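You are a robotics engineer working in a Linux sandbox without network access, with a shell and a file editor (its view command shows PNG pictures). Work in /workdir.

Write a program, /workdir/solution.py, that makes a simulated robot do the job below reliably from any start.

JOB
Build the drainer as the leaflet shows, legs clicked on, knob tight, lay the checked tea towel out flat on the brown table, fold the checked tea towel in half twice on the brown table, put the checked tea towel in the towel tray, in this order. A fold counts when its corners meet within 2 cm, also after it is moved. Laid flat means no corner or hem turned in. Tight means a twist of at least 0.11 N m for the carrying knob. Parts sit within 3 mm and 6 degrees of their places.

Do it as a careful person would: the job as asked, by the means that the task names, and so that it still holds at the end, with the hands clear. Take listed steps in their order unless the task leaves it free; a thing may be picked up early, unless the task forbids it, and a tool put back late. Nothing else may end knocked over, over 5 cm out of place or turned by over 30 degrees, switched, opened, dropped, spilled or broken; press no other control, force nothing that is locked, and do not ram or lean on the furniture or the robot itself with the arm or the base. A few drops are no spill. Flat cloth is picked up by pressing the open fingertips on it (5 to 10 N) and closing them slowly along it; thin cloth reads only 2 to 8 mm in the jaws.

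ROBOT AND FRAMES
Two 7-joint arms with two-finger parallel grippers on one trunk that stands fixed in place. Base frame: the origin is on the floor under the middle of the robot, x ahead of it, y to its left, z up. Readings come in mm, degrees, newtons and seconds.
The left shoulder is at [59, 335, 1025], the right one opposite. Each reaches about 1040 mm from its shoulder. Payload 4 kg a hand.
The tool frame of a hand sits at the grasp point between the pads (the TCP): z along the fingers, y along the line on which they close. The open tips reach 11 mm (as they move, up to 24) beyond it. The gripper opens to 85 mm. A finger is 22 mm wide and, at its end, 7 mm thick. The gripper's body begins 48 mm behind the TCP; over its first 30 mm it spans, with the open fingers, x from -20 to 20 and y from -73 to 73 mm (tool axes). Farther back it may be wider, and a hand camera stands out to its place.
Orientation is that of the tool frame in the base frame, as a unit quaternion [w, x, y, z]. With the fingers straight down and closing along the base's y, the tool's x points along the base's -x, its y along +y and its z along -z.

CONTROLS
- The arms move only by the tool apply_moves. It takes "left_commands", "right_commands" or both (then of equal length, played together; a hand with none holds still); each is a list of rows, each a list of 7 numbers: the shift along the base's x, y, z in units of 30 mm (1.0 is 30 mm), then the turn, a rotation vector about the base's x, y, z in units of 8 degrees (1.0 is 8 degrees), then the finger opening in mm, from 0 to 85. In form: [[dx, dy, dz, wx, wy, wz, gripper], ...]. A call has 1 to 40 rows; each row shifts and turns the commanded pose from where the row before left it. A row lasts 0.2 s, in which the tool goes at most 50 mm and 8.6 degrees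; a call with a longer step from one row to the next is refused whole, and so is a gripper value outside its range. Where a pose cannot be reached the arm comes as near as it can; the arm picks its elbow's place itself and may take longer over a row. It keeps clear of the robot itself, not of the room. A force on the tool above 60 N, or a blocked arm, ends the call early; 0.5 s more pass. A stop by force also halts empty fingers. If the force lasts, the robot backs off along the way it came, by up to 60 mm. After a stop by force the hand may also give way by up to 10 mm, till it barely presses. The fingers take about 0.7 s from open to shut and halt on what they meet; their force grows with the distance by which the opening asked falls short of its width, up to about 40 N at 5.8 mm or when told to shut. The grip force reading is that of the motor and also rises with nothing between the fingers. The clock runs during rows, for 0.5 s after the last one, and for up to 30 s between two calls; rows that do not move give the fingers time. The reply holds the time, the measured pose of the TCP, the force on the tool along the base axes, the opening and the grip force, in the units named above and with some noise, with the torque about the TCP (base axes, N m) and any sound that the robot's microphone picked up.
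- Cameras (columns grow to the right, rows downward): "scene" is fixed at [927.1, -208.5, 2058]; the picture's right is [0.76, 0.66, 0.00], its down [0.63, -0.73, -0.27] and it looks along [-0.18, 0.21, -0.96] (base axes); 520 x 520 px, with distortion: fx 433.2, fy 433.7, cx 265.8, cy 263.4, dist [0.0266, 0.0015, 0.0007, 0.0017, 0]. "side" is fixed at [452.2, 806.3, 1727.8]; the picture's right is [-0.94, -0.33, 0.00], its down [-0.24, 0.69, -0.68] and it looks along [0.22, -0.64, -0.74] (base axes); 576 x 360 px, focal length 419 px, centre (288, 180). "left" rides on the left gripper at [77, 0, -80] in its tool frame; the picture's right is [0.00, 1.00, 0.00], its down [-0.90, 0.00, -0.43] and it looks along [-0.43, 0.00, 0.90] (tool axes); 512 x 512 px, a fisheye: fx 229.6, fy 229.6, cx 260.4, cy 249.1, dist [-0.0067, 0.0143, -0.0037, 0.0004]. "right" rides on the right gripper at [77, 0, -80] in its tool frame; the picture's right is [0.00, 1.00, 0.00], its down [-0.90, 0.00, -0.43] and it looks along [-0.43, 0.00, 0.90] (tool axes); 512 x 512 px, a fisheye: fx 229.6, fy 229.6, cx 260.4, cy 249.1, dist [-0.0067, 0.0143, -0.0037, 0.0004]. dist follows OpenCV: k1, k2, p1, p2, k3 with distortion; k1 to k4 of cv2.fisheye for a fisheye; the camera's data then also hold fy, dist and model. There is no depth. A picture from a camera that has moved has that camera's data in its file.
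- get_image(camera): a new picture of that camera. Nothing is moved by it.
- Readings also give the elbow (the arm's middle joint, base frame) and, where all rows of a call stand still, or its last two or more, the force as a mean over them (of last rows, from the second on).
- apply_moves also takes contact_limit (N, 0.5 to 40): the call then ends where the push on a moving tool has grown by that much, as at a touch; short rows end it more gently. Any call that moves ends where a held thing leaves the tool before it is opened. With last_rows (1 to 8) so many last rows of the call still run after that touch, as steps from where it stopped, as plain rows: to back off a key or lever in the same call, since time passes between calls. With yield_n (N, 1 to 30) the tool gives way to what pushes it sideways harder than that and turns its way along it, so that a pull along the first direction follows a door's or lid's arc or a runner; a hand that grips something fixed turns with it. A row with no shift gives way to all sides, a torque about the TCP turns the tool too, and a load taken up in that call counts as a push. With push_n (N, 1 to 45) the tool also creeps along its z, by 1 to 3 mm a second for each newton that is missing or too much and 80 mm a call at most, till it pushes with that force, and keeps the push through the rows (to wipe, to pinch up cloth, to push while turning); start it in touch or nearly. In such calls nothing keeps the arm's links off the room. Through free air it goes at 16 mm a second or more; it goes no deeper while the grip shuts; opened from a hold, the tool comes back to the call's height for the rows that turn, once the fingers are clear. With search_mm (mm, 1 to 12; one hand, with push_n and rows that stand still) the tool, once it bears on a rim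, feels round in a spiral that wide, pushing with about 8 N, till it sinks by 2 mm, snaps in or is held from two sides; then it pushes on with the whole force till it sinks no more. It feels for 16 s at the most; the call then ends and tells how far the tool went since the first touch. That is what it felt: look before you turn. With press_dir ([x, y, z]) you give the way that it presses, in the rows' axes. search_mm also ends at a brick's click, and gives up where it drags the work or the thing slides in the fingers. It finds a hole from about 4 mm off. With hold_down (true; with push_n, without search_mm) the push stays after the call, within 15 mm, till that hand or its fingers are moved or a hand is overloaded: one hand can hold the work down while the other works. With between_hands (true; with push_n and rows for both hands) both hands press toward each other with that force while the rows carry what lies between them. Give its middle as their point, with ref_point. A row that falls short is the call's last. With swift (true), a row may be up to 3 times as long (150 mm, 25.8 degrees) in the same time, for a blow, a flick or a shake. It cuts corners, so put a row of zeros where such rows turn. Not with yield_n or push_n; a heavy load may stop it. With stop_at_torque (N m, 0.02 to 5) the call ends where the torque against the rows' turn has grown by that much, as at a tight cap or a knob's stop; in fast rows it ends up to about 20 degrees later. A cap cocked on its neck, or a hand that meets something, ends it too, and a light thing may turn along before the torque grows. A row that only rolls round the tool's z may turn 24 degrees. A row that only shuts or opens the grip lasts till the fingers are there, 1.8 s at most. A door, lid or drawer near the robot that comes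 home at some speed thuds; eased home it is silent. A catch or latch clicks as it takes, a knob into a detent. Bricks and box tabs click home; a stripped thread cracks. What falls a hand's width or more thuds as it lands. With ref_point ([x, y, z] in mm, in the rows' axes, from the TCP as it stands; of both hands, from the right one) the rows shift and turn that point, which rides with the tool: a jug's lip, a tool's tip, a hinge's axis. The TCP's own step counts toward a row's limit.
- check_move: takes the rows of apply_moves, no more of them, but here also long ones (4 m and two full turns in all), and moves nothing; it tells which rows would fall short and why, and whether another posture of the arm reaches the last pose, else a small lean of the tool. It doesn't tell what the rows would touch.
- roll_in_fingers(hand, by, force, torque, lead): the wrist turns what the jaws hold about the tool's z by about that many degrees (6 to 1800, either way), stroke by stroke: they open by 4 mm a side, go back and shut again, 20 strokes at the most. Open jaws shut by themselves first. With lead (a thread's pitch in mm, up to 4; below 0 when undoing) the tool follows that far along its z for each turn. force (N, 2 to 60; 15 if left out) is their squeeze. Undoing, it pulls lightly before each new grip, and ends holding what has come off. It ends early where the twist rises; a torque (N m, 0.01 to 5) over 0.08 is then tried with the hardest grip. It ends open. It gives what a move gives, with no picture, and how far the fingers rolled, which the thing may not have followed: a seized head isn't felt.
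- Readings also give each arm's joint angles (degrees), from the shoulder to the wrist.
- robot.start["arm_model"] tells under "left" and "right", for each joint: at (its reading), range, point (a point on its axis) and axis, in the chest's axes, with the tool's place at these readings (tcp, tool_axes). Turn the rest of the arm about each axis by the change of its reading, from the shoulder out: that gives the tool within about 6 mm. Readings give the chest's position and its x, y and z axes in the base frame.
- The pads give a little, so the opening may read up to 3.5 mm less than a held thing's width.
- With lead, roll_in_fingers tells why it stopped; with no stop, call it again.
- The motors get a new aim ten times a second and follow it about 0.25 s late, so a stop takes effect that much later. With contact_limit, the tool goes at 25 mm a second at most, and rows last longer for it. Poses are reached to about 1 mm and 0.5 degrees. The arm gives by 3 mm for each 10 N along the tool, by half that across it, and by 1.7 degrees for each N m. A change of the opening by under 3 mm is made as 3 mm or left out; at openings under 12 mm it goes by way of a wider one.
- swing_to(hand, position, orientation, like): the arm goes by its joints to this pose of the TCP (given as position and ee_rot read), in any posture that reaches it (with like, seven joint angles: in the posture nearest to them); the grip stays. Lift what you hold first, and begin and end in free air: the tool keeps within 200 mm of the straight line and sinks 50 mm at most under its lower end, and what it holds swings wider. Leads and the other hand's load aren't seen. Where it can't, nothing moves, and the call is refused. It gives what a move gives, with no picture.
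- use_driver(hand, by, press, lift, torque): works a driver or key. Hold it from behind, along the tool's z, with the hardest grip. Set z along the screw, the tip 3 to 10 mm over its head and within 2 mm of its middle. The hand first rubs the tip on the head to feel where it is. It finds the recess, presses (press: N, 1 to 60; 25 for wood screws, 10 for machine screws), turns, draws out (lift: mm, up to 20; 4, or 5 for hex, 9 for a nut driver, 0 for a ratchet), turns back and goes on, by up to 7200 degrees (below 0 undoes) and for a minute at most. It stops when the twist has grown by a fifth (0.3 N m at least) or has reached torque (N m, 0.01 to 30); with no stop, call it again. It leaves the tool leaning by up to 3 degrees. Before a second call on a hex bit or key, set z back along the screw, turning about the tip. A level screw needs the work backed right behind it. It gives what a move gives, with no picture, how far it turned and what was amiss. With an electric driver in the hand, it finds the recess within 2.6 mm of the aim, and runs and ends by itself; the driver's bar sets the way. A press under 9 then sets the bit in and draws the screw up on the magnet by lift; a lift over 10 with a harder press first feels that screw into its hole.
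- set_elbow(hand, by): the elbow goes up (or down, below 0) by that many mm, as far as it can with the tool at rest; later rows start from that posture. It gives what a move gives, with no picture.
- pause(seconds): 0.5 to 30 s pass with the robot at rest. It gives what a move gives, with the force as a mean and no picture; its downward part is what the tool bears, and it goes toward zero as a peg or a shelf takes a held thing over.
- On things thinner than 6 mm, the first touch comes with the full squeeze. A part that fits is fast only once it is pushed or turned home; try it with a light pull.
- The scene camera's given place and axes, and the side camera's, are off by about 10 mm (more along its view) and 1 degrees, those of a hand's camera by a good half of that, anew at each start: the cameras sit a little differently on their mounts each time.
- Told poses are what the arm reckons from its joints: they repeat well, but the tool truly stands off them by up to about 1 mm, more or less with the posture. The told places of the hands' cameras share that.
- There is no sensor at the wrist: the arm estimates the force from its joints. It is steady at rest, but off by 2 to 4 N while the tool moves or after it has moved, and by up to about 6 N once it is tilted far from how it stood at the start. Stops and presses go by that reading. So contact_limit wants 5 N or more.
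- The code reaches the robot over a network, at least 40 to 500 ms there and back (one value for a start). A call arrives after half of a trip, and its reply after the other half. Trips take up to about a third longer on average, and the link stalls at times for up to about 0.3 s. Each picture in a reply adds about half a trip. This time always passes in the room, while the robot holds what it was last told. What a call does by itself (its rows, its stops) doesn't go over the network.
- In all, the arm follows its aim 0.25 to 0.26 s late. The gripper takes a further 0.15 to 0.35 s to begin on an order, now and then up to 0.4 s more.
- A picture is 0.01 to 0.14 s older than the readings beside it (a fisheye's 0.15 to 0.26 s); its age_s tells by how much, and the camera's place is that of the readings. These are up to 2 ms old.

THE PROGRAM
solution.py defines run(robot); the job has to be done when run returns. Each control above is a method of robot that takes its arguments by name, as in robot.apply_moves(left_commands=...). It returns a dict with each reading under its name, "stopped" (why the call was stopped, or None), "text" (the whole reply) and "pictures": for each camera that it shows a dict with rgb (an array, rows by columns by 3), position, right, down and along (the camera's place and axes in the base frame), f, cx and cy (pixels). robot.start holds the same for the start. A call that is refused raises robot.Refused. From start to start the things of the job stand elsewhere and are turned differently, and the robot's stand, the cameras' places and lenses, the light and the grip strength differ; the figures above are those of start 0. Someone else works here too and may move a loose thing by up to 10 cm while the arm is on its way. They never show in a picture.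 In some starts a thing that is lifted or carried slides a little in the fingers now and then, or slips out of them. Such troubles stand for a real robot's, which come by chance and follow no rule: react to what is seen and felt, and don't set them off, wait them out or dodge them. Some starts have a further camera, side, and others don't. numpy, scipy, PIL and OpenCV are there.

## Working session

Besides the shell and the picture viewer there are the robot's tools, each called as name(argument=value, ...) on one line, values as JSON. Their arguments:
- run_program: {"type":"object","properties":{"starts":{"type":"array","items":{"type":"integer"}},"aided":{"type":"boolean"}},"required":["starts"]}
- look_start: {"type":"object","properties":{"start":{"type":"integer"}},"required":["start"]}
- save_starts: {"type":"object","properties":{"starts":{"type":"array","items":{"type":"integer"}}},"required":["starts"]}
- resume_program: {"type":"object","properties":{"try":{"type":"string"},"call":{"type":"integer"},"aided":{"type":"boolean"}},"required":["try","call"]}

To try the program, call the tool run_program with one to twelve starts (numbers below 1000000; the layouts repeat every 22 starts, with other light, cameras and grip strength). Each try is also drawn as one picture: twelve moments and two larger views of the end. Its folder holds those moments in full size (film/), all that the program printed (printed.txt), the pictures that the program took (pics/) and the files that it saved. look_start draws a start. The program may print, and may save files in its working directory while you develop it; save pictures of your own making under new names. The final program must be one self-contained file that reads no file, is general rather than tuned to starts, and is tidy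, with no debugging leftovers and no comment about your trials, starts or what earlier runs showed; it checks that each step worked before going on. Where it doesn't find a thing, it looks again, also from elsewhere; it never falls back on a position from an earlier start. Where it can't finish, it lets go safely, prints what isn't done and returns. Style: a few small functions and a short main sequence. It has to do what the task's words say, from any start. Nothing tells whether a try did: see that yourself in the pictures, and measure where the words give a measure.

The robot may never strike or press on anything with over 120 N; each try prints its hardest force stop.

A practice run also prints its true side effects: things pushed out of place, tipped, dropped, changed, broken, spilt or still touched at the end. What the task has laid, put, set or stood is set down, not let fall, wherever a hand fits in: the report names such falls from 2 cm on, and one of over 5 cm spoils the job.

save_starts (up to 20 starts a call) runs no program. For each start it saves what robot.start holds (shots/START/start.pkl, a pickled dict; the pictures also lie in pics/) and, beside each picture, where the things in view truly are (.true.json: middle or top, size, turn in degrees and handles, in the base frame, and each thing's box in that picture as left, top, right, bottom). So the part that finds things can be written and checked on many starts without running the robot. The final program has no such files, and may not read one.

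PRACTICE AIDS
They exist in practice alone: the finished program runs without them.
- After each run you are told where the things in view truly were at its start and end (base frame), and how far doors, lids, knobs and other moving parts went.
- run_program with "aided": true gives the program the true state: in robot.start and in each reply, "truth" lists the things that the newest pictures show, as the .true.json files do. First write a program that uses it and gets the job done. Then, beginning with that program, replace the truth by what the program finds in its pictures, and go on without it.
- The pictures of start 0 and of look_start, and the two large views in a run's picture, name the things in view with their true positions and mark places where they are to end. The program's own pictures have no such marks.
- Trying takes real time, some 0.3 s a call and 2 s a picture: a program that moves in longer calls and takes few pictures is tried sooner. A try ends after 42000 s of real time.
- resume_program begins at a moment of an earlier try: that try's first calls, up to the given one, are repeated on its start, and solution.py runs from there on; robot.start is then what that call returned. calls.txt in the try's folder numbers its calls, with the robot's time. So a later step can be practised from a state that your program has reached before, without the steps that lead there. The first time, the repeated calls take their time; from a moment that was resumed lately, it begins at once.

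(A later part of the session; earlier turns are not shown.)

```bash
cd /workdir && cat src/f_cloth.py
```

```text
# ---------------------------------------------------------------- seeing the towel
# A cover marks the spots of the table's plan that the towel lies on.

TOWEL = np.array([512.0, 369.0])
PACKET = np.array([251.0, 184.0])
HALF_SPAN = 66.0   # from the middle of the folded towel's end to each hand that holds it
OVERLAP = 5.0      # the upper layers creep back by about this much when the folded towel is laid down again
LAY_AWAY = [(-45, 410, 10), (-45, 300, 10), (0, 210, 10), (220, 70, 15), (345, 20, 24), (378, 8, 24)]   # for carry_between
LAY_NEAR = [(400, 430, 55), (380, 380, 52), (360, 340, 48), (100, 90, 25), (5, 14, 20)]
DRAG_NEAR = [(400, 430, 55), (380, 380, 52), (300, 340, 42), (100, 130, 25), (5, 35, 15), (-65, 10, 0)]
LANDING = [(93, 105, 58), (43, 58, 62)]   # for carry_end
PLAN = grid((440, -600), (1100, 600), TABLE, 2)
SPOTS = PLAN[..., :2]
TABLE_EDGE = Slab("table's edge", "wood", lambda eye: pieces(np.linspace((0, 150, 0), (0, -150, 0), 21)), *[None] * 4)
Layout = namedtuple("Layout", "edge lane free tray drainer")


def lay_of_the_land(arms, drainer):
    """The table's near edge, the middle of the lane between tray and drainer, where a hand has room, and those two."""
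    park(arms, "left")
    tray = calibrate(arms, "right", TRAY)
    right = placed(tray, [(x, TRAY.size[1] / 2, 0) for x in np.array([-0.5, 0.5]) * TRAY.size[0]])[:, 1].max()
    left = placed(drainer, np.array(PEGS) * 82 / 68)[:, 1].min()
    lane = min((left + right) / 2, right + 300)
    for y in (0, -60, 60):
        arms.move({"right": view_pose("right", lane + y)})
        edge, share = fit(arms.picture("right"), TABLE_EDGE, [500, lane + y, TABLE, 0, 0, 0], [0], (14, 5, 2))
        if share > 0.4:
            free = beside(drainer, PLAN, 68) & (np.abs(outside(tray, PLAN)) > 30)
            return Layout(edge[0], lane, free & (SPOTS[..., 0] > edge[0] + 12) & (SPOTS[..., 0] < 895), tray, drainer)
    raise Unfinished("the table's edge is not to be found")


def outside(tray, points):
    """How far points lie outside the tray's rim."""
    return (np.abs((points - tray[:3]) @ stance(tray))[..., :2] - np.divide(TRAY.size, 2)).max(-1)


def view_pose(hand, y, x=555.0):
    return pose_of(hand, (x, y), TABLE + 256, 0, (10, 0))


def overhead(arms, hand):
    return in_reach(hand, raised(arms.aim[hand], OVER_KNOB + 10))


def park_pose(hand):
    return view_pose(hand, 400 * SIDE[hand], 520)


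def ready_pose(hand):
    return end_grip(hand, (530, 0, 0), 0, 260, 50, 130)


def park(arms, hand):
    """Take a hand out of the way, its wrist bent down."""
    if arms.reply[hand + "_joint angles"][5] < -20:
        arms.move({hand: [raised(arms.aim[hand], TABLE + 220), ready_pose(hand)]}, 85)
        arms.lift_elbow(hand)
        arms.swing(hand, park_pose(hand), WRIST_DOWN)
    arms.move({hand: [overhead(arms, hand), park_pose(hand)]}, 85)


def cover_seen(arms, hands, y, height):
    """The towel's cover as the first hand sees it left of `y`, and the last one right of it."""
    pics = [arms.picture(hand) for hand in hands]
    red, white = (np.where(SPOTS[..., 1] > y, *(sample(p, p[tint], PLAN + [0, 0, height]) for p in (pics[0], pics[-1]))) > least
                  for tint, least in (("red", 0.3), ("white", 0.45)))
    body = cv2.morphologyEx(cv2.morphologyEx(np.uint8(red), cv2.MORPH_OPEN, disc(1)), cv2.MORPH_CLOSE, disc(7))
    body = cv2.morphologyEx(body | white & cv2.dilate(body, disc(4)), cv2.MORPH_CLOSE, disc(3))
    labels = ndimage.label(ndimage.binary_fill_holes(body))[0]
    return labels == 1 + np.bincount(labels.ravel(), minlength=2)[1:].argmax()


def survey(arms, views, height=2):
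    """The towel's cover; `views` gives the y from which each hand looks."""
    for x in (555, 680, 500):
        arms.move({h: [overhead(arms, h), view_pose(h, y, x)] for h, y in views.items()}, 85)
        cover = cover_seen(arms, views, np.mean(list(views.values())), height)
        if cover.sum() > 1500:
            return cover
    raise Unfinished("the towel is not to be found")


def survey_lane(arms, layout):
    return survey(arms, {hand: layout.lane + 150 * SIDE[hand] for hand in HANDS})


def heading_of(cover):
    """The bearing across the cover's longer side."""
    _, sides, angle = cv2.minAreaRect(SPOTS[cover].astype(np.float32))
    return wrap(angle + 90 * (sides[0] > sides[1]), 180)


def corners_of(cover, heading):
    """Far left, near left, near right and far right, as seen along `heading`."""
    points = SPOTS[cover]
    return np.array([points[np.argmax(points @ unit(heading + turn))] for turn in (45, 135, -135, -45)])


def share_of(cover, size):
    return 4 * cover.sum() / np.prod(size)


def bluntness(cover):
    """The largest share of a disc round a corner that the towel covers: about 0.3 if no corner is turned in."""
    return max(cover[np.linalg.norm(SPOTS - corner, axis=-1) < 28].mean() for corner in corners_of(cover, heading_of(cover)))


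def is_rectangle(cover, size, slack):
    """Whether the cover is a full rectangle with sides within `slack` of this size."""
    corners = corners_of(cover, heading_of(cover))
    excess = np.linalg.norm(corners - np.roll(corners, 1, axis=0), axis=1) - np.tile(size, 2)
    return np.abs(excess).max() < slack and share_of(cover, size) > 1 - slack / size[1]


def is_flat(cover, slack):
    """Whether the towel shows its whole size, with sharp corners."""
    return is_rectangle(cover, TOWEL, slack) and bluntness(cover) < 0.348


# ---------------------------------------------------------------- handling cloth

def on_table(hand, xy, heading, lean=0.0):
    """The pose, leaning no more than it has to, in which the shut fingertips touch the table."""
    towards = heading + 180 * (unit(heading) @ (xy - SHOULDER[hand][:2]) < 0)
    pose = pose_of(hand, xy, TABLE, heading, lean * unit(towards), towards)
    return shifted(pose, z=11 * np.sin(np.radians(np.linalg.norm(pose[4:]))))


def touch_down(arms, poses, opening):
    poses = {hand: shifted(pose, z=3 - tip_loss(opening)) for hand, pose in poses.items()}
    arms.move({h: [raised(arms.aim[h], TABLE + 60), shifted(p, z=70), shifted(p, z=22)] for h, p in poses.items()}, opening)
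    arms.move(poses, step=5, contact_limit=8)


def lift(arms, hands, height=70):
    arms.move({hand: [shifted(arms.aim[hand], z=15), shifted(arms.aim[hand], z=height)] for hand in hands}, step=30)


def let_go(arms, hands, opening):
    arms.fingers(hands, [opening])
    lift(arms, hands)


def gripping(arms):
    return [hand for hand in HANDS if arms.opening[hand] == 0 and arms.width(hand) > 0.25]


def tighten(arms):
    """Fingers that have halted on the cloth with little force are told anew to shut."""
    for _ in range(2):
        slack = [hand for hand in gripping(arms) if arms.reply[hand + "_finger_force"] < 20]
        if slack:
            arms.fingers(slack, [3.2, 0])


def gather(arms, poses, opening, force):
    """Press the open fingertips on the cloth, shut them slowly along it and lift a little."""
    touch_down(arms, poses, opening)
    closing = np.linspace(opening, 0, 4 + int(opening / 12))
    arms.fingers(poses, [opening] * 2 + [*closing, 0], push_n=force, press_dir=DOWN)
    arms.move({hand: shifted(arms.aim[hand], z=20) for hand in poses}, step=10)
    tighten(arms)


def put_back(arms, hands, opening):
    """Let go of cloth that has only just been lifted."""
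    if hands:
        arms.move({hand: shifted(arms.aim[hand], z=-15) for hand in hands})
        let_go(arms, hands, opening)


def pinch(arms, poses, middle, opening, tuck=0.0):
    """Take hold of one layer with each hand, or let go with all. A hand that misses or takes a wad tries again,
    wider and nearer the middle; if it is the only one, beyond a `tuck` that may lie under its corner."""
    hands, between = list(poses), np.mean(list(poses.values()), axis=0)
    for wider, thickest in ((0, 3.0), (8, 4.2), (16, 30)):
        gather(arms, poses, opening + wider, 8)
        poses = {hand: pose for hand, pose in poses.items() if not 1.3 < arms.width(hand) < thickest}
        if not poses:
            return True
        put_back(arms, poses, opening + wider + 8)
        along, tuck = (tuck, 0) if len(poses) == 1 else (0, tuck)
        for hand, pose in poses.items():
            step = 8 * unit(bearing(middle - pose[:2])) + along * unit(bearing(between - pose))
            poses[hand] = in_reach(hand, shifted(pose, *step), bearing(pose[4:]))
    put_back(arms, [hand for hand in hands if hand not in poses], 40)
    return False


def press_and_slide(arms, paths, opening):
    """Move the cloth, with all its layers, under the fingertips; the paths have one pose per row."""
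    touch_down(arms, {hand: path[0] for hand, path in paths.items()}, opening)
    arms.play({hand: [(arms.aim[hand] + pose - path[0], opening) for pose in [path[0]] * 2 + [*path, path[-1]]]
               for hand, path in paths.items()}, push_n=10, press_dir=DOWN)
    lift(arms, paths)


def string_out(arms, layout):
    """Put the towel back in the lane with whichever hand still has it."""
    holding = gripping(arms)
    if len(holding) == 2:
        arms.fingers(["left"], [40])
    for hand in holding[-1:]:
        park(arms, HANDS[hand == "left"])
        start = arms.aim[hand][0] - layout.edge, (arms.aim[hand][1] - layout.lane) * SIDE[hand], 400, 15
        way = [start, (start[0], -40, 400, 15), (290, -60, 400, 40), (250, 170, 15, 12)]
        arms.move({hand: [pose_of(hand, (layout.edge + x, layout.lane + y * SIDE[hand]), TABLE + z, 0, (lean, 0))
                          for x, y, z, lean in way]}, step=30)
        let_go(arms, [hand], 40)


def carry_between(arms, layout, headings, way, width):
    """Take the towel, `width` between the hands, along rows of x from the table's edge, height and lean."""
    paths = {h: [pose_of(h, (layout.edge + x, layout.lane + SIDE[h] * width / 2), TABLE + z, headings[h], (lean, 0))
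                 for x, z, lean in way] for h in HANDS}
    arms.move(paths, step=30)
    tighten(arms)
    return len(gripping(arms)) == 2


def apart(arms):
    return np.linalg.norm(arms.aim["left"][:2] - arms.aim["right"][:2])


def spread(arms, width, **options):
    arms.move({hand: shifted(arms.aim[hand], y=SIDE[hand] * (width - apart(arms)) / 2) for hand in HANDS}, **options)
    return apart(arms)


def stretch(arms, least):
    """Draw the hands apart until the cloth is taut, which a second pull confirms; gives the width to hold it at."""
    spread(arms, max(least, apart(arms) + 12), step=12)
    width = spread(arms, TOWEL[0], step=5, contact_limit=5)
    while width < TOWEL[0] - 100 and spread(arms, TOWEL[0], step=5, contact_limit=5) > width + 12:
        width = apart(arms)
    return width - 6


# ---------------------------------------------------------------- laying the towel out

def best_spot(hand, cover, layout, merit, heading, margin=11):
    """The spot of most merit where both fingertips, closing across `heading`, are well on the cloth."""
    depth, across = 2 * ndimage.distance_transform_edt(cover), 10 * unit(heading + 90)
    fits = np.minimum(*(ndimage.shift(depth, s * across, order=1) for s in (1, -1))) >= margin
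    fits &= layout.free & (np.linalg.norm(SPOTS - SHOULDER[hand][:2], axis=-1) < 890)
    if not fits.any():
        raise Unfinished("the towel lies where it cannot be pinched")
    return SPOTS[fits][np.argmax(merit[fits])]


def facing(hand, xy, wanted):
    """The heading nearest to the wanted one in which the hand reaches a spot without leaning far."""
    outward = bearing(xy - SHOULDER[hand][:2])
    return next((h for h in np.linspace(wanted, outward, 10) if -20 < on_table(hand, xy, h)[4:] @ unit(h) < 35), outward)


def take_hold(arms, layout, cover, poses, opening, tuck=0.0):
    """Pinch with both hands; where they would be in each other's way, one pinches first and leans aside."""
    middle, distance = SPOTS[cover].mean(0), np.linalg.norm(poses["left"][:2] - poses["right"][:2])
    if distance > 220:
        return pinch(arms, poses, middle, opening, np.clip(tuck, 0, distance - 220))
    first, second = HANDS if beside(layout.drainer, shifted(poses["left"], y=150), 50) else HANDS[::-1]
    park(arms, second)
    if not pinch(arms, {first: poses[first]}, middle, 32):
        return False
    arms.move({first: np.r_[shifted(arms.aim[first], y=SIDE[first] * max(10, 135 - distance))[:5], -35 * SIDE[first]]})
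    return pinch(arms, {second: poses[second]}, middle, opening)


def open_heap(arms, layout, cover):
    """Take a heap by its left tip and by the hem at its middle, untwist what is between and lay it down."""
    heading = heading_of(cover)
    along, depth = SPOTS @ unit(heading + 90), SPOTS @ unit(heading)
    middle = (along[cover].min() + along[cover].max()) / 2
    tip = best_spot("left", cover, layout, along - depth, heading - 15, 7)
    hem = best_spot("right", cover, layout, -depth - 3 * np.abs(along - middle), heading, 8)
    poses = {"left": on_table("left", tip, heading - 15, 20), "right": on_table("right", hem, heading + 45, 12)}
    if take_hold(arms, layout, cover, poses, 36):
        draw_over_table(arms, layout, {"left": 0, "right": 135}, LAY_NEAR, 320)


def lay_by_hem(arms, layout, cover, ahead, side):
    """Take the two corners that are far (side 1) or near (side -1) as seen along `ahead`, and lay the towel down."""
    poses, headings = {}, {}
    for hand in HANDS:
        merit = SPOTS @ (SIDE[hand] * unit(ahead + 90) + side * unit(ahead))
        heading = facing(hand, best_spot(hand, cover, layout, merit, ahead), ahead)
        poses[hand] = on_table(hand, best_spot(hand, cover, layout, merit, heading), heading, 12)
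        headings[hand] = heading - ahead
    course = LAY_AWAY if side > 0 else DRAG_NEAR if share_of(cover, TOWEL) > 0.85 else LAY_NEAR
    hem = np.subtract(*corners_of(cover, ahead)[[0, 3] if side > 0 else [1, 2]])
    tuck = (TOWEL[0] - np.linalg.norm(hem)) * (share_of(cover, TOWEL) > 0.6)
    if take_hold(arms, layout, cover, poses, 32, tuck):
        draw_over_table(arms, layout, headings, course, apart(arms))


def draw_over_table(arms, layout, headings, course, span):
    """Hang the towel up taut and lay it down, the held hem leading: away over the table's edge, or towards the robot."""
    away = course is LAY_AWAY
    arms.move({hand: shifted(arms.aim[hand], y=SIDE[hand] * 30 * (apart(arms) < 170), z=60) for hand in HANDS})
    if len(gripping(arms)) < 2:
        arms.move({hand: shifted(arms.aim[hand], z=-60) for hand in HANDS})
        return put_back(arms, HANDS, 40)
    if not carry_between(arms, layout, headings, [(140, 410, 20) if away else (260, 410, 35)], np.clip(span - 25, 185, 300)):
        return
    width = stretch(arms, span - 30)
    hang, *way = course
    if len(gripping(arms)) < 2 or not carry_between(arms, layout, headings, [hang], width):
        return
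    arms.fingers(HANDS, [0] * 2)
    if carry_between(arms, layout, headings, way, width) and away:
        arms.fingers(HANDS, [0] * 2, push_n=7, press_dir=DOWN)
        arms.play({h: [(shifted(arms.aim[h], y=SIDE[h] * 20 * share), 44 * share) for share in (0.2, 0.4, 0.6, 0.8, 1, 1)]
                   for h in HANDS}, push_n=7, press_dir=DOWN)
    let_go(arms, HANDS, 44 if away else 30)


def fetch(arms, layout, cover):
    """Pinch, with the nearer hand, a towel that has come to lie outside the lane."""
    middle = SPOTS[cover].mean(0)
    hand = HANDS[int(middle[1] < layout.lane)]
    heading = bearing(middle - SHOULDER[hand][:2])
    spot = best_spot(hand, cover, layout, -np.linalg.norm(SPOTS - middle, axis=-1), heading)
    park(arms, HANDS[hand == "left"])
    pinch(arms, {hand: shifted(on_table(hand, spot, heading), z=5)}, middle, 40)


def lies_crosswise(cover):
    """Whether the towel's longer side clearly runs away from the robot."""
    deep, wide = (np.ptp(SPOTS[cover] @ unit(wrap(heading_of(cover), 90) + turn)) for turn in (0, 90))
    return deep > min(1.25 * wide, max(wide, TOWEL[1] + 20))


def lay_flat(arms, layout, heaped):
    """Lay the towel by its near and its far hem in turn, or by a side hem to turn it, until it is flat; gives its cover."""
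    side = -1
    for attempt in range(30):
        cover = survey_lane(arms, layout)
        heading, stray = heading_of(cover), np.mean(layout.free[cover] & (outside(layout.tray, PLAN[cover]) > 0)) < 0.55
        if is_flat(cover, 13 + attempt ** 2 / 30) and abs(heading) < 30 and SPOTS[cover][:, 0].min() > layout.edge - 8:
            return cover
        heaped = heaped and attempt < 3 and abs(heading) < 45 and share_of(cover, TOWEL) < 0.24
        side = -1 if heaped or lies_crosswise(cover) else side
        if stray:
            fetch(arms, layout, cover)
        elif heaped:
            open_heap(arms, layout, cover)
        else:
            lay_by_hem(arms, layout, cover, heading if lies_crosswise(cover) else wrap(heading, 90), side)
        string_out(arms, layout)
        side = -1 if stray else -side
    raise Unfinished("the towel does not come to lie flat")


# ---------------------------------------------------------------- folding the towel

def fold_lengthwise(arms, layout, cover):
    """Lift the flat towel by the ends of its long middle line and draw it back over the table's edge."""
    far_left, near_left, near_right, far_right = corners_of(cover, heading_of(cover))
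    ends = {"left": (far_left + near_left) / 2, "right": (far_right + near_right) / 2}
    middle = (ends["left"] + ends["right"]) / 2
    inward = {hand: bearing(middle - end) for hand, end in ends.items()}
    poses = {hand: on_table(hand, ends[hand] + 13 * unit(inward[hand]), inward[hand]) for hand in HANDS}
    way = [(180, 110, 0), (120, 220, 0), (-40, 220, 0), (-40, 90, 0), (20, 45, 0), (190, 20, 0), (205, 10, 0)]
    if pinch(arms, poses, middle, 36) and carry_between(arms, layout, {h: -90 * SIDE[h] for h in HANDS}, way, apart(arms)):
        let_go(arms, HANDS, 16)
    string_out(arms, layout)


def turn_strip(arms, layout, cover):
    """Swing the strip a quarter round under the shut fingertips, so that its left end comes near the table's edge."""
    heading = heading_of(cover)
    start, goal = corners_of(cover, heading).mean(0), np.array([layout.edge + TOWEL[0] / 2 + 18, layout.lane - 30])

    def pose(hand, out, lean, towards, share):
        middle = start + (goal - start) * [np.sin(share * np.pi / 2), share ** 3]
        pose = pose_of(hand, middle + out * unit((heading - 90) * (1 - share)), TABLE, towards + 90 * share - 45,
                       lean * (0.3 + 0.7 * share) * unit(towards))
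        return shifted(pose, z=13 * np.sin(np.radians(np.hypot(*pose[4:]))))

    press_and_slide(arms, {hand: [pose(hand, *role, share) for share in np.linspace(0, 1, 37)]
                           for hand, *role in (("left", -180, 25, -30), ("right", 165, 42, 20))}, 0.0)


def near_hem(cover):
    """The middle of a folded towel's near end, reckoned from its open right side, and the bearing across that end."""
    heading = wrap(heading_of(cover), 90)
    ahead, aside = (SPOTS[cover] @ unit(heading + turn) for turn in (0, 90))
    middle = np.percentile(aside[ahead < ahead.min() + 60], 3) + 0.47 * PACKET[1]
    offsets = np.arange(-70, 71, 10)
    slope, end = np.polyfit(offsets, [ahead[np.abs(aside - middle - k) < 3].min(initial=ahead.min() + 40) for k in offsets], 1)
    return np.r_[end * unit(heading) + middle * unit(heading + 90), heading - np.degrees(slope)]


def jut_out(arms, layout, height):
    """Slide the folded towel until its near end juts squarely over the table's edge; gives that end."""
    park(arms, "left")
    aimed = False
    for _ in range(6):
        hem = near_hem(survey(arms, {"right": layout.lane - 50}, height))
        if aimed and hem[0] < layout.edge - 14:
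            break
        aimed = hem[0] > layout.edge + 3 and abs(hem[2]) < 12
        goal, inside = (-28, 62) if aimed else (30, 200)
        goal = np.array([layout.edge + goal, np.clip(hem[1], layout.lane - 55, layout.lane - 5), 0])
        way = np.linspace(hem, goal, min(36, 4 + int(np.abs((hem - goal) * (1, 1, 2)).max() / 7)))
        press_and_slide(arms, {"right": [shifted(on_table("right", h[:2] + inside * unit(h[2]), h[2]), z=height) for h in way]}, 85)
    return hem


def end_grip(hand, line, ahead, z, pitch, half_span=HALF_SPAN):
    """The pose of a hand that comes from the side and behind, with its jaws on the two faces of a hem along this line."""
    tip = placed(np.r_[line[:2], TABLE, line[2], 0, 0], [ahead, SIDE[hand] * half_span, z])
    turn = Rotation.from_euler("ZYZ", [line[2], pitch, -51 * SIDE[hand]], degrees=True)
    return posed(tip, turn * turn_of([0, 0, 0, 90 * SIDE[hand], 90, 0]), 70 * SIDE[hand])


def carry_end(arms, line, way, step=30):
    """Take the held end along rows of distance ahead of a line, height and pitch."""
    arms.move({hand: [end_grip(hand, line, *row) for row in way] for hand in HANDS}, step=step)
    tighten(arms)


def take_end(arms, layout, height):
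    """Take the folded towel by both near corners, with all its layers, and lift them; gives the fingertips' line and the bite."""
    for _ in range(3):
        hem = jut_out(arms, layout, height)
        line = np.array([layout.edge - 6, hem[1], 0])
        way = [(15, 90, 40, HALF_SPAN + 66), (-6, -8, 15, HALF_SPAN + 60), (0, -8, 15)]
        for hand in HANDS:
            park(arms, hand)
            arms.swing(hand, ready_pose(hand), WRIST_BACK)
        arms.move({hand: [end_grip(hand, line, *row) for row in way] for hand in HANDS}, 70)
        arms.play({hand: [(end_grip(hand, line, 0, min(height, 34 - 0.6 * w), 15), w) for w in (60, 50, 40, 25, 10, 0, 0)]
                   for hand in HANDS})
        tighten(arms)
        if len(gripping(arms)) == 2:
            carry_end(arms, line, [(2, 25, 25), (20, 110, 45), (20, 280, 50)])
            return line, np.clip(line - hem, (10, 0, -4), (25, 0, 4))
        arms.fingers(HANDS, [70])
        arms.move({hand: [end_grip(hand, line, *row) for row in way[::-1]] for hand in HANDS})
        park(arms, "right")
    raise Unfinished("the folded towel's end cannot be gripped")


def lay_end(arms, line, z):
    """Lay the held end down with the fingertips on a line, and let go; False if a hand had lost it."""
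    carry_end(arms, line, [(0, z, 65)], 10)
    held = len(gripping(arms)) == 2
    let_go(arms, HANDS, 26)
    for hand in HANDS:
        park(arms, hand)
    return held


def fold_across(arms, layout):
    """Hang the strip up by one end, draw its lower half on to the table and lay the held end back on the other."""
    edge, bite = take_end(arms, layout, 4)
    carry_end(arms, edge, [(-40, 525, 50), (-40, 400, 50)])
    carry_end(arms, edge, [(5, 290, 55), (150, 250, 55), (370, 250, 55), (285, 250, 55), (175, 140, 57)], 25)
    cover = cover_seen(arms, HANDS[::-1], edge[1], 3) & (SPOTS[..., 0] < edge[0] + 130)
    seen = cover.sum() > 500
    line = (near_hem(cover) if seen else edge + [50, 0, 0]) + bite - [OVERLAP, 0, 0]
    for row in LANDING:
        for hand in HANDS:
            arms.lift_elbow(hand)
        carry_end(arms, line, [row], 15)
    return lay_end(arms, line, 15) and seen


def fold_twice(arms, layout, cover, slack):
    """Fold the flat towel in half twice; False if a fold does not come out even."""
    fold_lengthwise(arms, layout, cover)
    cover = survey_lane(arms, layout)
    if not is_rectangle(cover, TOWEL / [1, 2], slack):
        return False
    turn_strip(arms, layout, cover)
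    return fold_across(arms, layout) and is_rectangle(survey(arms, {"right": layout.lane - 50}, 6), PACKET, slack)


# ---------------------------------------------------------------- putting the towel away

def put_in_tray(arms, layout, slack):
    """Hang the folded towel over the tray's far end and lay it in; False if it does not come to lie there."""
    tray = locate(arms, "right", TRAY, layout.tray, OVER_KNOB + 60, 45.0)
    line = np.r_[placed(tray, [14 - TOWEL[0] / 4, 0, 0])[:2], tray[3]] + take_end(arms, layout, 6)[1]
    carry_end(arms, line, [(103, 310, 25), (211, 300, 15)])
    carry_end(arms, line, [(208, 240, 15), (163, 180, 25), (33, 55, 62)], 20)
    if not lay_end(arms, line, 26):
        return False
    tray = locate(arms, "right", TRAY, tray, OVER_KNOB + 60, 45.0)
    cover = survey(arms, {"right": tray[1]}, 10)
    return outside(tray, PLAN[cover]).max() < 5 and is_rectangle(cover, PACKET, slack)


def finish_towel(arms, drainer):
    layout = lay_of_the_land(arms, drainer)
    for attempt in range(4):
        cover = lay_flat(arms, layout, attempt == 0)
        slack = 15 + 2 * attempt
        if fold_twice(arms, layout, cover, slack) and put_in_tray(arms, layout, slack):
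            return
    raise Unfinished("the towel does not come to lie evenly folded in the tray")
```

```bash
cd /workdir && sed -n 1,330p src/e_parts.py
```

```text
# ---------------------------------------------------------------- looking

def look(arms, hand, xy, z=OVER_KNOB, heading=None):
    """A picture from straight above a spot, taken with the fingertips at height z."""
    heading = bearing(xy - SHOULDER[hand][:2]) if heading is None else heading
    pose = pose_of(hand, xy - 77 * unit(heading), z, heading)
    if not arms.move({hand: pose}):
        arms.move({hand: raised(arms.aim[hand], OVER_KNOB + 60)})
        arms.swing(hand, in_reach(hand, raised(pose, OVER_KNOB + 60)), WRIST_DOWN)
        arms.move({hand: pose})
    return arms.picture(hand)


def locate(arms, hand, slab, last=None, z=OVER_KNOB, heading=-30.0):
    """The place of a slab, seen from above it, rough until the camera is calibrated; the search begins where it was `last`."""
    views = [(np.array([x, y * SIDE[hand]], float), z + 70)
             for x, y in ((640, 330), (780, 330), (640, 130), (780, 130), (680, 480), (560, 300), (680, -60))]
    if last is not None:
        views = [(last[:2], z), (last[:2], z + 90), *views]
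    for xy, height in views:
        pic = look(arms, hand, xy, height, heading)
        place = lying(pic, slab)
        if place is not None and np.linalg.norm(place[:2] - pic["position"][:2]) > 40:
            pic = look(arms, hand, place[:2], z, heading)
            place = lying(pic, slab)
        if place is not None and np.linalg.norm(place[:2] - pic["position"][:2]) < 70:
            if not arms.mount[hand].any():
                return place
            place, share = fit(pic, slab, place, [0, 1, 3], (12, 8, 4, 2))
            if share > 0.4:
                return place if last is None else np.r_[place[:3], last[3] + wrap(place[3] - last[3], 90), 0, 0]
    raise Unfinished(f"the {slab.name} is not to be found")


def calibrate(arms, hand, slab):
    """Find a slab, and from four sides of it how the hand's camera is mounted."""
    for _ in range(3):
        place = locate(arms, hand, slab, heading=-135.0 * SIDE[hand])
        pics = [look(arms, hand, place[:2] + ahead * unit(heading * SIDE[hand]), TABLE + z, heading * SIDE[hand])
                for heading, ahead, z in ((-135, -55, 130), (-45, 55, 240), (135, -55, 240), (45, -55, 130))]
        mount, place, share = fit_mount(pics, slab, place)
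        if share > 0.5:
            arms.mount[hand] += mount
            return place
    raise Unfinished(f"the {hand} camera's views of the {slab.name} disagree")


def beside(drainer, place, margin):
    return np.abs((place[..., :3] - drainer[:3]) @ stance(drainer))[..., :2].max(-1) > 82 + margin


class Drainer:
    """The drainer as far as it is built. A seat is a point of its plan with a height above the table."""

    def __init__(self, place):
        self.slab, self.place, self.floor, self.mounted = BASE, place, TABLE + 8, []

    def spot(self, seat):
        return np.r_[placed(self.place, seat)[:2], TABLE + seat[2]]

    def find(self, arms, z=OVER_KNOB + 20):
        self.place = locate(arms, "left", self.slab, self.place, z, self.place[3] - 30)

    def ground(self, point):
        return TABLE if beside(self.place, point, 0) else self.floor

    def body(self):
        """The rim, the pegs and the floor as upright cylinders."""
        rim = [(78 * unit(side) + along * unit(side + 90), 4, self.slab.top) for side in range(0, 360, 90) for along in range(-78, 78, 8)]
        floor = [((x, y), 30, self.floor) for x in (-50, 0, 50) for y in (-50, 0, 50)]
        pegs = [(peg[:2], 7, TABLE + 28) for peg in PEGS]
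        return [(*self.spot((*xy, 0))[:2], radius, top) for xy, radius, top in rim + floor + pegs]

    def look_past(self, arms, xy, z=OVER_KNOB + 20):
        """A picture from above a spot, with the mounted parts painted out."""
        pic = look(arms, "left", np.array(xy[:2], float), z)
        for part, seat in self.mounted:
            paint(pic[part.tint], pic, part, self.spot(seat), np.nan)
        return pic


def loose_parts(pic, drainer):
    return [(kind, place) for kind, place in standing(pic, TABLE) if beside(drainer.place, place, 2 + kind.radius / 2)]


def obstacles_round(part, place, seen, drainer):
    """The drainer and the parts seen, but for the one at `place`, as rows of x, y, radius and top."""
    others = [(kind, p) for kind, p in seen if np.linalg.norm((axis_of(part, place) - p[:3])[:, :2], axis=1).min() > part.radius + 6]
    others += [(kind, drainer.spot(seat)) for kind, seat in drainer.mounted]
    return np.array([(*p[:2], kind.radius, p[2] + kind.height) for kind, p in others] + drainer.body())


def find_part(arms, part, drainer):
    """The place of a part that stands on the table, and the obstacles round it."""
    seen = []
    for view in ((620, 170), (620, -40), (730, 70), (550, 70), (620, -200), (780, 260), (640, 480), (780, 450)):
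        found = loose_parts(drainer.look_past(arms, view), drainer)
        seen += found
        for rough in sorted((p for kind, p in found if kind is part), key=lambda p: -p[1]):
            close = loose_parts(drainer.look_past(arms, rough, OVER_KNOB), drainer)
            seen += close
            for place in (p for kind, p in close if kind is part and np.linalg.norm(p - rough) < 15):
                return place, obstacles_round(part, place, seen, drainer)
    raise Lost


def strays(pic, part, drainer, reach):
    """The places, near the camera, where a part seems to lie on its side or to stand on the drainer."""
    for z in (drainer.floor, TABLE) if part.profile else ():
        place = fallen(pic, part, z, reach)
        if place is not None and drainer.ground(axis_of(part, place).mean(0)) == z:
            yield place
    for kind, place in standing(pic, drainer.floor):
        if kind is part and drainer.ground(place) > TABLE and np.linalg.norm(place[:2] - pic["position"][:2]) < reach:
            yield place


def find_stray(arms, part, drainer):
    """The place of a stray part and the obstacles round it, or None."""
    views = [(x, y) for k, y in enumerate(range(460, -200, -150)) for x in (570, 720)[::(-1) ** k]]
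    for view in [drainer.place, *views]:
        for rough in strays(drainer.look_past(arms, view, OVER_KNOB + 50), part, drainer, 120):
            pic = drainer.look_past(arms, axis_of(part, rough).mean(0), OVER_KNOB + (rough[2] - TABLE) / 2)
            for place in strays(pic, part, drainer, 40):
                seen = loose_parts(pic, drainer) + loose_parts(drainer.look_past(arms, (620, 110)), drainer)
                return place, obstacles_round(part, place, seen, drainer)
    return None


# ---------------------------------------------------------------- choosing grasps

def opening_for(part):
    return part.width + 16


def carrying(pose, place, goal):
    """The pose that brings a thing, held at `place` in `pose`, to `goal`."""
    turn = Rotation.from_matrix(stance(goal) @ stance(place).T)
    return posed(goal[:3] + turn.apply(pose[:3] - place[:3]), turn * turn_of(pose), 170)


def room(points, obstacles):
    """The least distance of points from upright cylinders."""
    apart = np.linalg.norm(points[:, None, :2] - obstacles[:, :2], axis=2) - obstacles[:, 2]
    return np.maximum(apart, points[:, None, 2] - obstacles[:, 3]).min(initial=100)


def hand_points(pose, opening):
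    sections = [(0, 11, 8), (20, 11, 11), (38, 12, 14), (50, 18, 30), (62, 18, 46), (75, 20, 60), (100, 20, 60)]
    points = [(x, share * min(73, opening / 2 + out), -back) for back, thick, out in sections
              for x in (-thick, 0, thick) for share in (-1, -0.7, 0.7, 1)]
    points += [(x, y, -back) for x, back in ((-42, 104), (45, 102), (70, 92), (97, 100)) for y in (-20, 0, 20)]
    return pose[:3] + turn_of(pose).apply(np.concatenate([points, *(circle(48, -back) for back in range(135, 350, 35))]))


def comfortable(pose):
    """Whether the left arm reaches a pose clear of the partition, with its wrist neither straight nor wound up."""
    outward, reach = bearing(pose[:2] - SHOULDER["left"][:2]), reach_needed("left", pose)
    ahead, aside = pose[4:] @ unit(outward), pose[4:] @ unit(outward + 90)
    bent = -20 < ahead < max(reach / 7 - 50, abs(aside))
    return 340 < reach < REACH and bent and -150 <= pose[3] - 180 - outward <= 145 and wrist_of(pose)[1] < max(380, pose[1] + 10)


def best_grasp(grasps, obstacles, ground):
    """Of the grasps (the part as it is held, a pose and a liking), the best liked that keeps clear of the obstacles."""
    def merit(grasp):
        part, pose, liking = grasp
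        clear = room(hand_points(pose, opening_for(part)), obstacles[obstacles[:, 3] > ground])
        return min(12, clear) + 2 * min(0, clear - 3) + liking

    grasps = [grasp for grasp in grasps if comfortable(grasp[1])]
    if not grasps:
        raise Unfinished("a part is out of reach")
    return max(grasps, key=merit)[:2]


def standing_grasps(part, place, yaw=170):
    """The grasps of a standing part; upright ones with this yaw are liked best."""
    outward = bearing(place[:2] - SHOULDER["left"][:2])
    for heading in outward + np.arange(-145, 141, 10):
        for lean in (0, 8, -8, 15, -15, 22, 30, 40):
            slope = np.tan(np.radians(lean))
            ahead = slope * min(part.height - part.grip, 20) / 2 * unit(heading)
            pose = np.r_[place[:2] + ahead, place[2] + max(part.grip, 1 + 11 * abs(slope)), heading + 180, lean * unit(heading)]
            if reach_needed("left", shifted(pose, z=110)) < REACH:
                yield part, pose, -4 * (lean != 0) - 0.1 * abs(lean) - 0.01 * abs(pose[3] - yaw)


def camera_height(pose):
    return pose[2] + turn_of(pose).apply([97, 0, -100])[2]


def can_stand(pose, place):
    """Whether the hand can lean far enough to stand up a part that it takes in this pose."""
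    upright = carrying(pose, place, np.zeros(6))
    return np.hypot(*upright[4:]) < 80 and camera_height(upright) > 28


def slanted(part, place, lean, yaw, side=0):
    """The grasp of a lying part that turns into this lean and yaw when the part stands."""
    pose = carrying(np.r_[0, 0, part.grip + 8, yaw + side, lean * unit(side)], np.zeros(6), place)
    along = turn_of(pose).apply([0, 0, 1])
    spare = part.radius - 1.5 - 11 * abs(unit(lean)[0]) - (part.radius + 15) * abs(unit(side)[1])
    return shifted(pose, *along * min(12, spare / -along[2]))


def lying_grasps(part, place):
    """The grasps of a part on its side: across it, best slanting towards its foot, or by its two ends."""
    for lean, yaw, side in product((45, 52, 60, 75, 90, 105, 120), (0, 180), (0, 10, -10, 22, -22)):
        pose = slanted(part, place, lean, yaw, side)
        if camera_height(pose) > place[2] + 15:
            yield part, pose, 7 * can_stand(pose, place) - abs(lean - 58) / 15 - abs(side) / 2 - np.random.rand()
    for turn, lean, aside in product((90, -90), (0, 12, -12, 25, -25), (0, 6, -6)) if part.height < 70 else ():
        heading, rising = wrap(place[3] + turn), unit(lean)[1]
        tip = axis_of(part, place).mean(0) + np.r_[(aside + part.radius * rising) * unit(heading), 11 * abs(rising) - part.radius - 5]
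        yield part._replace(width=part.height), np.r_[tip, heading + 180, lean * unit(heading)], -3 - abs(aside) / 4 - np.random.rand()


def free_spot(part, pose, place, obstacles):
    """The pose that puts a part, taken at `place` in `pose`, on the table: upright, or else lying ready for a slanted grasp."""
    if can_stand(pose, place):
        goals = [(np.r_[0, 0, TABLE, yaw, 0, 0], []) for yaw in range(0, 360, 20)]
    else:
        sides = [on_side(part, np.zeros(2), TABLE, top) for top in range(0, 360, 20)]
        goals = [(goal, [slanted(part, goal, *hold)]) for goal in sides for hold in ((45, 0), (60, 180))]
    spots = [spot for spot in grid((560, -40), (710, 250), 0, 14).reshape(-1, 3)
             if np.linalg.norm(spot[:2] - SHOULDER["left"][:2]) < 650]
    options = []
    for goal, later in goals:
        poses = [carrying(pose, place, goal), *later]
        hand, axis = np.concatenate([hand_points(p, opening_for(part)) for p in poses]), axis_of(part, goal)
        for spot in spots:
            clear = min(30, room(hand + spot, obstacles), room(axis + spot, obstacles) - part.radius)
            merit = clear - max(0, 630 - spot[0]) / 8 - abs(poses[0][3] - pose[3]) / 40 - np.linalg.norm(spot - place[:3]) / 30
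            options.append((merit, [shifted(p, *spot) for p in poses]))
    return next(poses[0] for _, poses in sorted(options, key=lambda option: -option[0]) if all(map(comfortable, poses)))


# ---------------------------------------------------------------- handling parts

Load = namedtuple("Load", "part pose place obstacles")   # a part, how and where it was taken up, and what stood round it


def clear_of(obstacles, pose, points, shifts):
    """For each level shift of a pose, the lowest at which these points, moving with it, clear table and obstacles."""
    apart = np.linalg.norm((shifts[:, None] + points[:, :2])[:, :, None] - obstacles[:, :2], axis=-1) - obstacles[:, 2]
    rises = np.where(apart < 14, obstacles[:, 3] + 18, TABLE + 10).max(2) - points[:, 2]
    return pose + np.c_[shifts, rises.max(1), np.zeros((len(shifts), 3))]


def cheapest_way(stations, dangers):
    """One pose of each station, from the middle one of the first to that of the last, with the least danger on the way."""
    lanes = np.arange(len(stations[0]))
    costs, ways = np.where(lanes == len(lanes) // 2, 0, np.inf), [[pose] for pose in stations[0]]
    for before, station, danger in zip(stations, stations[1:], dangers[1:]):
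        totals = costs + np.linalg.norm(station[:, None, :3] - before[:, :3], axis=2) * danger[:, None]
        totals[np.abs(lanes[:, None] - lanes) > 2] = np.inf
        costs, ways = totals.min(1), [ways[k] + [pose] for k, pose in zip(totals.argmin(1), station)]
    return np.array(ways[len(lanes) // 2])


def carry(arms, load, goal):
    """Take the held part to just above a pose: low, round or over the obstacles, and in from the table's edge."""
    part, start, unsure = load.part, arms.aim["left"], 8 * load.place[4:].any()
    body = np.concatenate([circle(part.radius, z) for z in np.linspace(-unsure, part.height + unsure, 4)])
    body = turn_of(load.pose).inv().apply(placed(load.place, body) - load.pose[:3])
    middle, count = np.r_[(start + goal)[:4] / 2, 0, 0], 5 + int(np.linalg.norm((goal - start)[:2]) / 30)
    shifts = np.outer(np.arange(-100, 101, 10), unit(bearing(goal - start) + 90))
    stations, dangers = [], []
    for pose in np.r_[np.linspace(start, middle, count), np.linspace(middle, goal, count)[1:]]:
        held = pose[:3] + turn_of(pose).apply(body)
        station = clear_of(load.obstacles, pose, np.r_[held, hand_points(pose, part.width)], shifts)
        drop = held[:, 2].min() + station[:, 2] - pose[2] - TABLE
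        too_far = [reach_needed("left", p) > REACH or not min(545, pose[0]) <= p[0] <= max(715, pose[0]) for p in station]
        stations.append(station)
        dangers.append((drop + 10) * (1 + np.exp((580 - station[:, 0]) / 40)) + 1000 * np.array(too_far))
    way = cheapest_way(stations, dangers)
    way[0] = raised(way[0], start[2])
    rows_off = np.abs(np.subtract.outer(range(len(way)), range(len(way))))
    way[:, 2] = (way[:, 2] - 25 * np.maximum(0, rows_off - 1)).max(1)
    arms.move({"left": [shifted(start, z=9), *(in_reach("left", pose) for pose in way)]}, step=35)


def hover(arms, pose, z, opening=None):
    return arms.move({"left": in_reach("left", raised(pose, z))}, opening)


def rise(arms, z):
    pose = shifted(arms.aim["left"], z=15)
    arms.move({"left": [pose, in_reach("left", raised(pose, z))]})


def lower(arms, goal, early):
    """Go over a pose and down to it, feeling for a touch from `early` mm above; gives the height that is left."""
    over = [in_reach("left", raised(goal, z)) for z in (arms.aim["left"][2], min(arms.aim["left"][2], goal[2] + 100))]
    arms.move({"left": [*over, shifted(goal, z=early)]})
    arms.move({"left": shifted(goal, z=-10)}, step=4, contact_limit=7)
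    return arms.aim["left"][2] - goal[2]


def release(arms, opening, z=OVER_KNOB):
    arms.carried = None
    arms.fingers(["left"], [opening])
    rise(arms, z)


def clasp(arms, part, give=3.5):
    """Shut the fingers; True if they meet the part's width."""
    arms.fingers(["left"], [0])
    return abs(arms.width("left") - part.width + 0.5) <= give


def grasp(arms, part, give=3.5):
    """Take the part between the fingers; if it is not there, open them and rise."""
    if not clasp(arms, part, give):
        release(arms, opening_for(part))
        return False
    arms.carried = arms.width("left")
    return True


def set_aside(arms, load):
    goal = free_spot(*load)
    carry(arms, load, goal)
    lower(arms, goal, 10 + 8 * load.place[4:].any())
    release(arms, opening_for(load.part))
```

```bash
cd /workdir && sed -n 330,600p src/e_parts.py
```

```text
def pick_up(arms, part, drainer, yaw):
    """End with a part in the upright left hand; gives that load."""
    place = np.zeros(6)
    for _ in range(6):
        before, (place, obstacles) = place, find_part(arms, part, drainer)
        pose = best_grasp(standing_grasps(part, place, yaw), obstacles, TABLE)[1]
        arms.move({"left": [raised(pose, OVER_CUPS + 20), raised(pose, TABLE + part.height + 30)]}, opening_for(part))
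        pic = arms.picture("left")
        now = fit(pic, part, place, [0, 1], (4, 2))[0]
        still_there = np.linalg.norm(now - place) < 5 and contrast(pic, part, now[:3]) > 0.4 * part.contrast
        if not ((still_there or np.linalg.norm(before - place) < 2) and arms.move({"left": pose}, step=15)):
            rise(arms, OVER_KNOB)
        elif not grasp(arms, part):
            raise Lost
        elif pose[4:].any():
            set_aside(arms, Load(part, pose, place, obstacles))
        else:
            return Load(part, pose, place, obstacles)
    raise Lost


def move_stray(arms, part, drainer, place, obstacles):
    """Take a stray part to a free spot; True if it stands there, and does not only lie ready to be stood up."""
    grasps = (lying_grasps if place[4:].any() else standing_grasps)(part, place)
    held, pose = best_grasp(grasps, obstacles, drainer.ground(axis_of(part, place).mean(0)))
    arms.lift_elbow("left")
    hover(arms, np.r_[pose[:4], 0, 0], OVER_KNOB + 30, opening_for(held))
    with suppress(Lost):
        if lower(arms, shifted(pose, z=9), 65) < 4 and grasp(arms, held, 6):
            set_aside(arms, Load(held, pose, place, obstacles))
            return can_stand(pose, place)
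    release(arms, opening_for(held))
    return False


def recover(arms, part, drainer):
    """Stand a stray part of this kind on the table; False if none is found."""
    for attempt in range(6):
        found = find_stray(arms, part, drainer)
        if found is None:
            return attempt > 0
        stands = move_stray(arms, part, drainer, *found)
        hover(arms, np.r_[arms.aim["left"][:4], 0, 0], OVER_KNOB + 30)
        if stands:
            break
    return True


# ---------------------------------------------------------------- the drainer

def sink_in(arms, goal, depth, force):
    """Lower the held part into a fit that is `depth` deep, feeling for the way in; True if it got there."""
    def short():
        return arms.aim["left"][2] - goal[2] > max(1.5, depth / 3.5) and not arms.heard("snap")

    lower(arms, goal, depth + 12)
    if short():
        arms.fingers(["left"], [0] * 4, push_n=8, press_dir=DOWN)
    if short():
        arms.fingers(["left"], [0] * 10, push_n=force, search_mm=4, press_dir=DOWN)
    return not short()


def grip_at(part, drainer, seat):
    """The pose that holds a part on its seat, the camera towards the drainer's middle."""
    heading = bearing(-np.array(seat[:2])) if any(seat[:2]) else -45
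    return np.r_[drainer.spot(seat) + [0, 0, part.grip], drainer.place[3] + heading + 180, 0, 0]


def carry_over(arms, load, drainer, seat):
    """Take the held part over its seat, a cup a little out from the knob, and see that the drainer is still there."""
    goal = grip_at(load.part, drainer, seat)
    carry(arms, load, shifted(goal, *(goal - drainer.place)[:2] * 0.2 * (load.part is CUP)))
    now, share = fit(arms.picture("left"), drainer.slab, drainer.place, [0, 1, 3], (6, 3, 2))
    if share < 0.25 or np.linalg.norm(now - drainer.place) > 2:
        rise(arms, OVER_KNOB + load.part.grip)
        drainer.find(arms, OVER_KNOB + load.part.grip)


def take_seated(arms, part, drainer, seat):
    """Whether a part is on its seat already, by sight and by touch; if so the fingers are shut on it."""
    if contrast(arms.picture("left"), part, drainer.spot(seat)) < 0.8 * part.contrast:
        return False
    hover(arms, grip_at(part, drainer, seat), OVER_KNOB + 30, opening_for(part) - 6)
    if lower(arms, shifted(grip_at(part, drainer, seat), z=10), 60) < -5 and clasp(arms, part):
        return True
    raise Lost


def put_on(arms, part, drainer, seat, depth, force=8):
    """Fetch a part and bring it down on its seat, unless it has fallen there; ends holding it."""
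    lost, searches = False, 0
    for _ in range(10):
        arms.lift_elbow("left")
        drainer.find(arms)
        try:
            if take_seated(arms, part, drainer, seat):
                return
        except Lost:
            lost = True
            release(arms, opening_for(part) - 6, OVER_KNOB + 30)
        try:
            searches += lost and not recover(arms, part, drainer)
            load, lost, searches = pick_up(arms, part, drainer, grip_at(part, drainer, seat)[3]), False, 0
            carry_over(arms, load, drainer, seat)
            if sink_in(arms, grip_at(part, drainer, seat), depth, force):
                arms.carried = None
                return
            rise(arms, OVER_CUPS + 20 + part.grip)
            set_aside(arms, load)
        except Lost:
            lost = True
            release(arms, opening_for(part), OVER_KNOB + 30)
        if searches == 2:
            raise Missing(f"a {part.name} is not to be found")
    raise Unfinished(f"a {part.name} cannot be taken up" if lost else f"a {part.name} does not go into its place")


def height_at(arms, spot):
    """How far the top of what stands there is above a spot, by touch."""
    arms.fingers(["left"], [0])
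    return lower(arms, np.r_[spot, arms.aim["left"][3], 0, 0], 14)


def click_leg_on(arms, drainer, peg):
    put_on(arms, LEG, drainer, peg, 12, 45)
    if not arms.heard("snap"):
        arms.fingers(["left"], [0] * 10, push_n=45)
    clicked, top = arms.heard("snap"), np.r_[arms.aim["left"][:2], TABLE + peg[2] + LEG.height]
    release(arms, opening_for(LEG), OVER_CUPS)
    if not clicked:
        height_at(arms, top)
        arms.fingers(["left"], [0] * 12, push_n=45)
        clicked = arms.heard("snap")
        rise(arms, OVER_CUPS)
        if not clicked and abs(height_at(arms, top)) > 1.5:
            raise Unfinished("a leg does not click on")
        rise(arms, OVER_CUPS)
    drainer.mounted.append((LEG, peg))


def boss_grasp(plate, lean, heading=0.0):
    """The grasp of the plate's boss that has this lean and heading when the plate lies level."""
    pose = np.r_[lean / 16 * unit(heading), 0.6 + 11 * unit(lean)[1], heading + 180, lean * unit(heading)]
    return carrying(pose, np.zeros(6), plate * [1, 1, 1, 0, 1, 1])


def lay_plate_back(arms, plate, home):
    """Take the plate, however it is tilted, to `home` on the table; ends with the fingers shut."""
    for heading, lean, turn in product((0, 30, -30, 60, -60, 90, -90, 135, -135), (12, 20, 30, 42), (0, 90, -90, 180)):
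        pose = boss_grasp(plate, lean, heading)
        goal = carrying(pose, plate, home + [0, 0, 0, turn, 0, 0])
        if comfortable(pose) and comfortable(goal):
            hover(arms, pose, OVER_KNOB + 30, 44)
            lower(arms, shifted(pose, z=9), 30)
            if grasp(arms, BOSS):
                rise(arms, arms.aim["left"][2] + 110)
                arms.move({"left": in_reach("left", raised(goal, arms.aim["left"][2]))})
                lower(arms, goal, 20)
            return


def recover_plate(arms, drainer, home):
    """If the plate rests on or against the legs, lay it back on the table."""
    x, (low, high) = drainer.place[0], sorted([drainer.place[1], home[1]])
    for _ in range(3):
        pics = [look(arms, "left", np.array([x + ahead, (low + high) / 2]), OVER_KNOB + 50, 0.0) for ahead in (40, 150)]
        plate = tilted_plate(pics, [x - 60, low - 90, TABLE + 6, -45, -45, -45], [870, high + 90, TABLE + 90, 45, 45, 45])
        if plate is None or (plate[2] < TABLE + 22 and np.hypot(*plate[4:]) < 3):
            return
        with suppress(Lost):
            lay_plate_back(arms, plate, home)
        release(arms, 38)


def try_plate(arms, plate, seat):
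    """Take the plate by its boss and set it on the legs' pins; if it does not go on, put it back."""
    plate = np.r_[plate[:3], seat[3] + wrap(plate[3] - seat[3], 90), 0, 0]
    pose = boss_grasp(plate, 18)
    arms.move({"left": [raised(pose, OVER_CUPS + 20), shifted(pose, z=60)]}, 42)
    now, share = fit(arms.picture("left"), PLATE, plate, [0, 1, 3], (4, 2))
    if not (share > 0.3 and np.linalg.norm(now - plate) < 4 and arms.move({"left": pose}, step=15) and grasp(arms, BOSS)):
        return False
    over = shifted(seat, z=45)
    rise(arms, OVER_CUPS + 10)
    arms.move({"left": carrying(pose, plate, over)})
    for twist in (0, 0.6, -0.6):
        held, share = fit(arms.picture("left"), PLATE, over, [0, 1, 2, 3], (12, 6, 3, 2))
        before = arms.aim["left"].copy()
        if share > 0.25 and sink_in(arms, carrying(before, held, seat + [0, 0, 0, twist, 0, 0]), 10, 10):
            return True
        arms.move({"left": [raised(arms.aim["left"], before[2]), before]})
    lower(arms, pose, 12)
    return False


def put_plate_on(arms, drainer, home):
    for _ in range(6):
        drainer.find(arms, OVER_KNOB)
        seat, seated = raised(drainer.place, SEATED_PLATE.top), False
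        with suppress(Lost):
            seated = try_plate(arms, locate(arms, "left", PLATE, home, heading=0.0), seat)
        release(arms, 38)
        if seated:
            drainer.slab, drainer.place, drainer.floor = SEATED_PLATE, seat, seat[2]
            return drainer.mounted.append((BOSS, (0, 0, 72)))
        recover_plate(arms, drainer, home)
    raise Unfinished("the plate does not go on the legs")


def reach_under_plate(arms, drainer, home):
    """Take ring and plate off again, and get out what has fallen through the plate."""
    drainer.mounted = [(part, seat) for part, seat in drainer.mounted if part is not RING]
    recover(arms, RING, drainer)
    recover_plate(arms, drainer, home)
    drainer.slab, drainer.floor, drainer.place[2] = BASE, TABLE + 8, BASE.top
    drainer.mounted = [(part, seat) for part, seat in drainer.mounted if part is LEG]
    for part in (RING, KNOB):
        recover(arms, part, drainer)


def screw_knob_on(arms, drainer):
    put_on(arms, KNOB, drainer, (0, 0, 100), 3)
    top = np.r_[arms.aim["left"][:2], TABLE + 92 + KNOB.height]
    arms.fingers(["left"], [0] * 3, push_n=5)
    for _ in range(6):
        arms.take_afresh(arms.robot.roll_in_fingers(hand="left", by=1440, force=20, torque=0.18, lead=1.25))
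        arms.opening["left"] = arms.width("left")
        if "torque" in (arms.reply["stopped"] or ""):
            break
    else:
        raise Unfinished("the knob does not get tight")
    rise(arms, OVER_KNOB + 10)
    if abs(height_at(arms, top)) > 2.5:
        raise Unfinished("the knob is not screwed down")
    rise(arms, OVER_KNOB + 10)
    drainer.mounted.append((KNOB, (0, 0, 92)))


def lay_in(arms, part, drainer, seat, depth):
    put_on(arms, part, drainer, seat, depth)
    release(arms, opening_for(part) - 6)
    drainer.mounted.append((part, seat))


def fix_plate(arms, drainer):
    """Put plate, ring and knob on; if one of the last two goes missing, begin anew."""
    home = locate(arms, "left", PLATE, heading=0.0)
    for _ in range(2):
        put_plate_on(arms, drainer, home)
        try:
            lay_in(arms, RING, drainer, (0, 0, 78), 14)
            return screw_knob_on(arms, drainer)
        except Missing:
            reach_under_plate(arms, drainer, home)
    raise Unfinished("the ring or the knob is not to be found")


def build_drainer(arms):
    """Legs, plate, ring, knob and cups, in the leaflet's order; gives the drainer's place."""
    drainer = Drainer(calibrate(arms, "left", BASE))
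    for peg in PEGS:
        click_leg_on(arms, drainer, peg)
    fix_plate(arms, drainer)
    for hole in HOLES:
        lay_in(arms, CUP, drainer, hole, 70)
    return drainer.place
```

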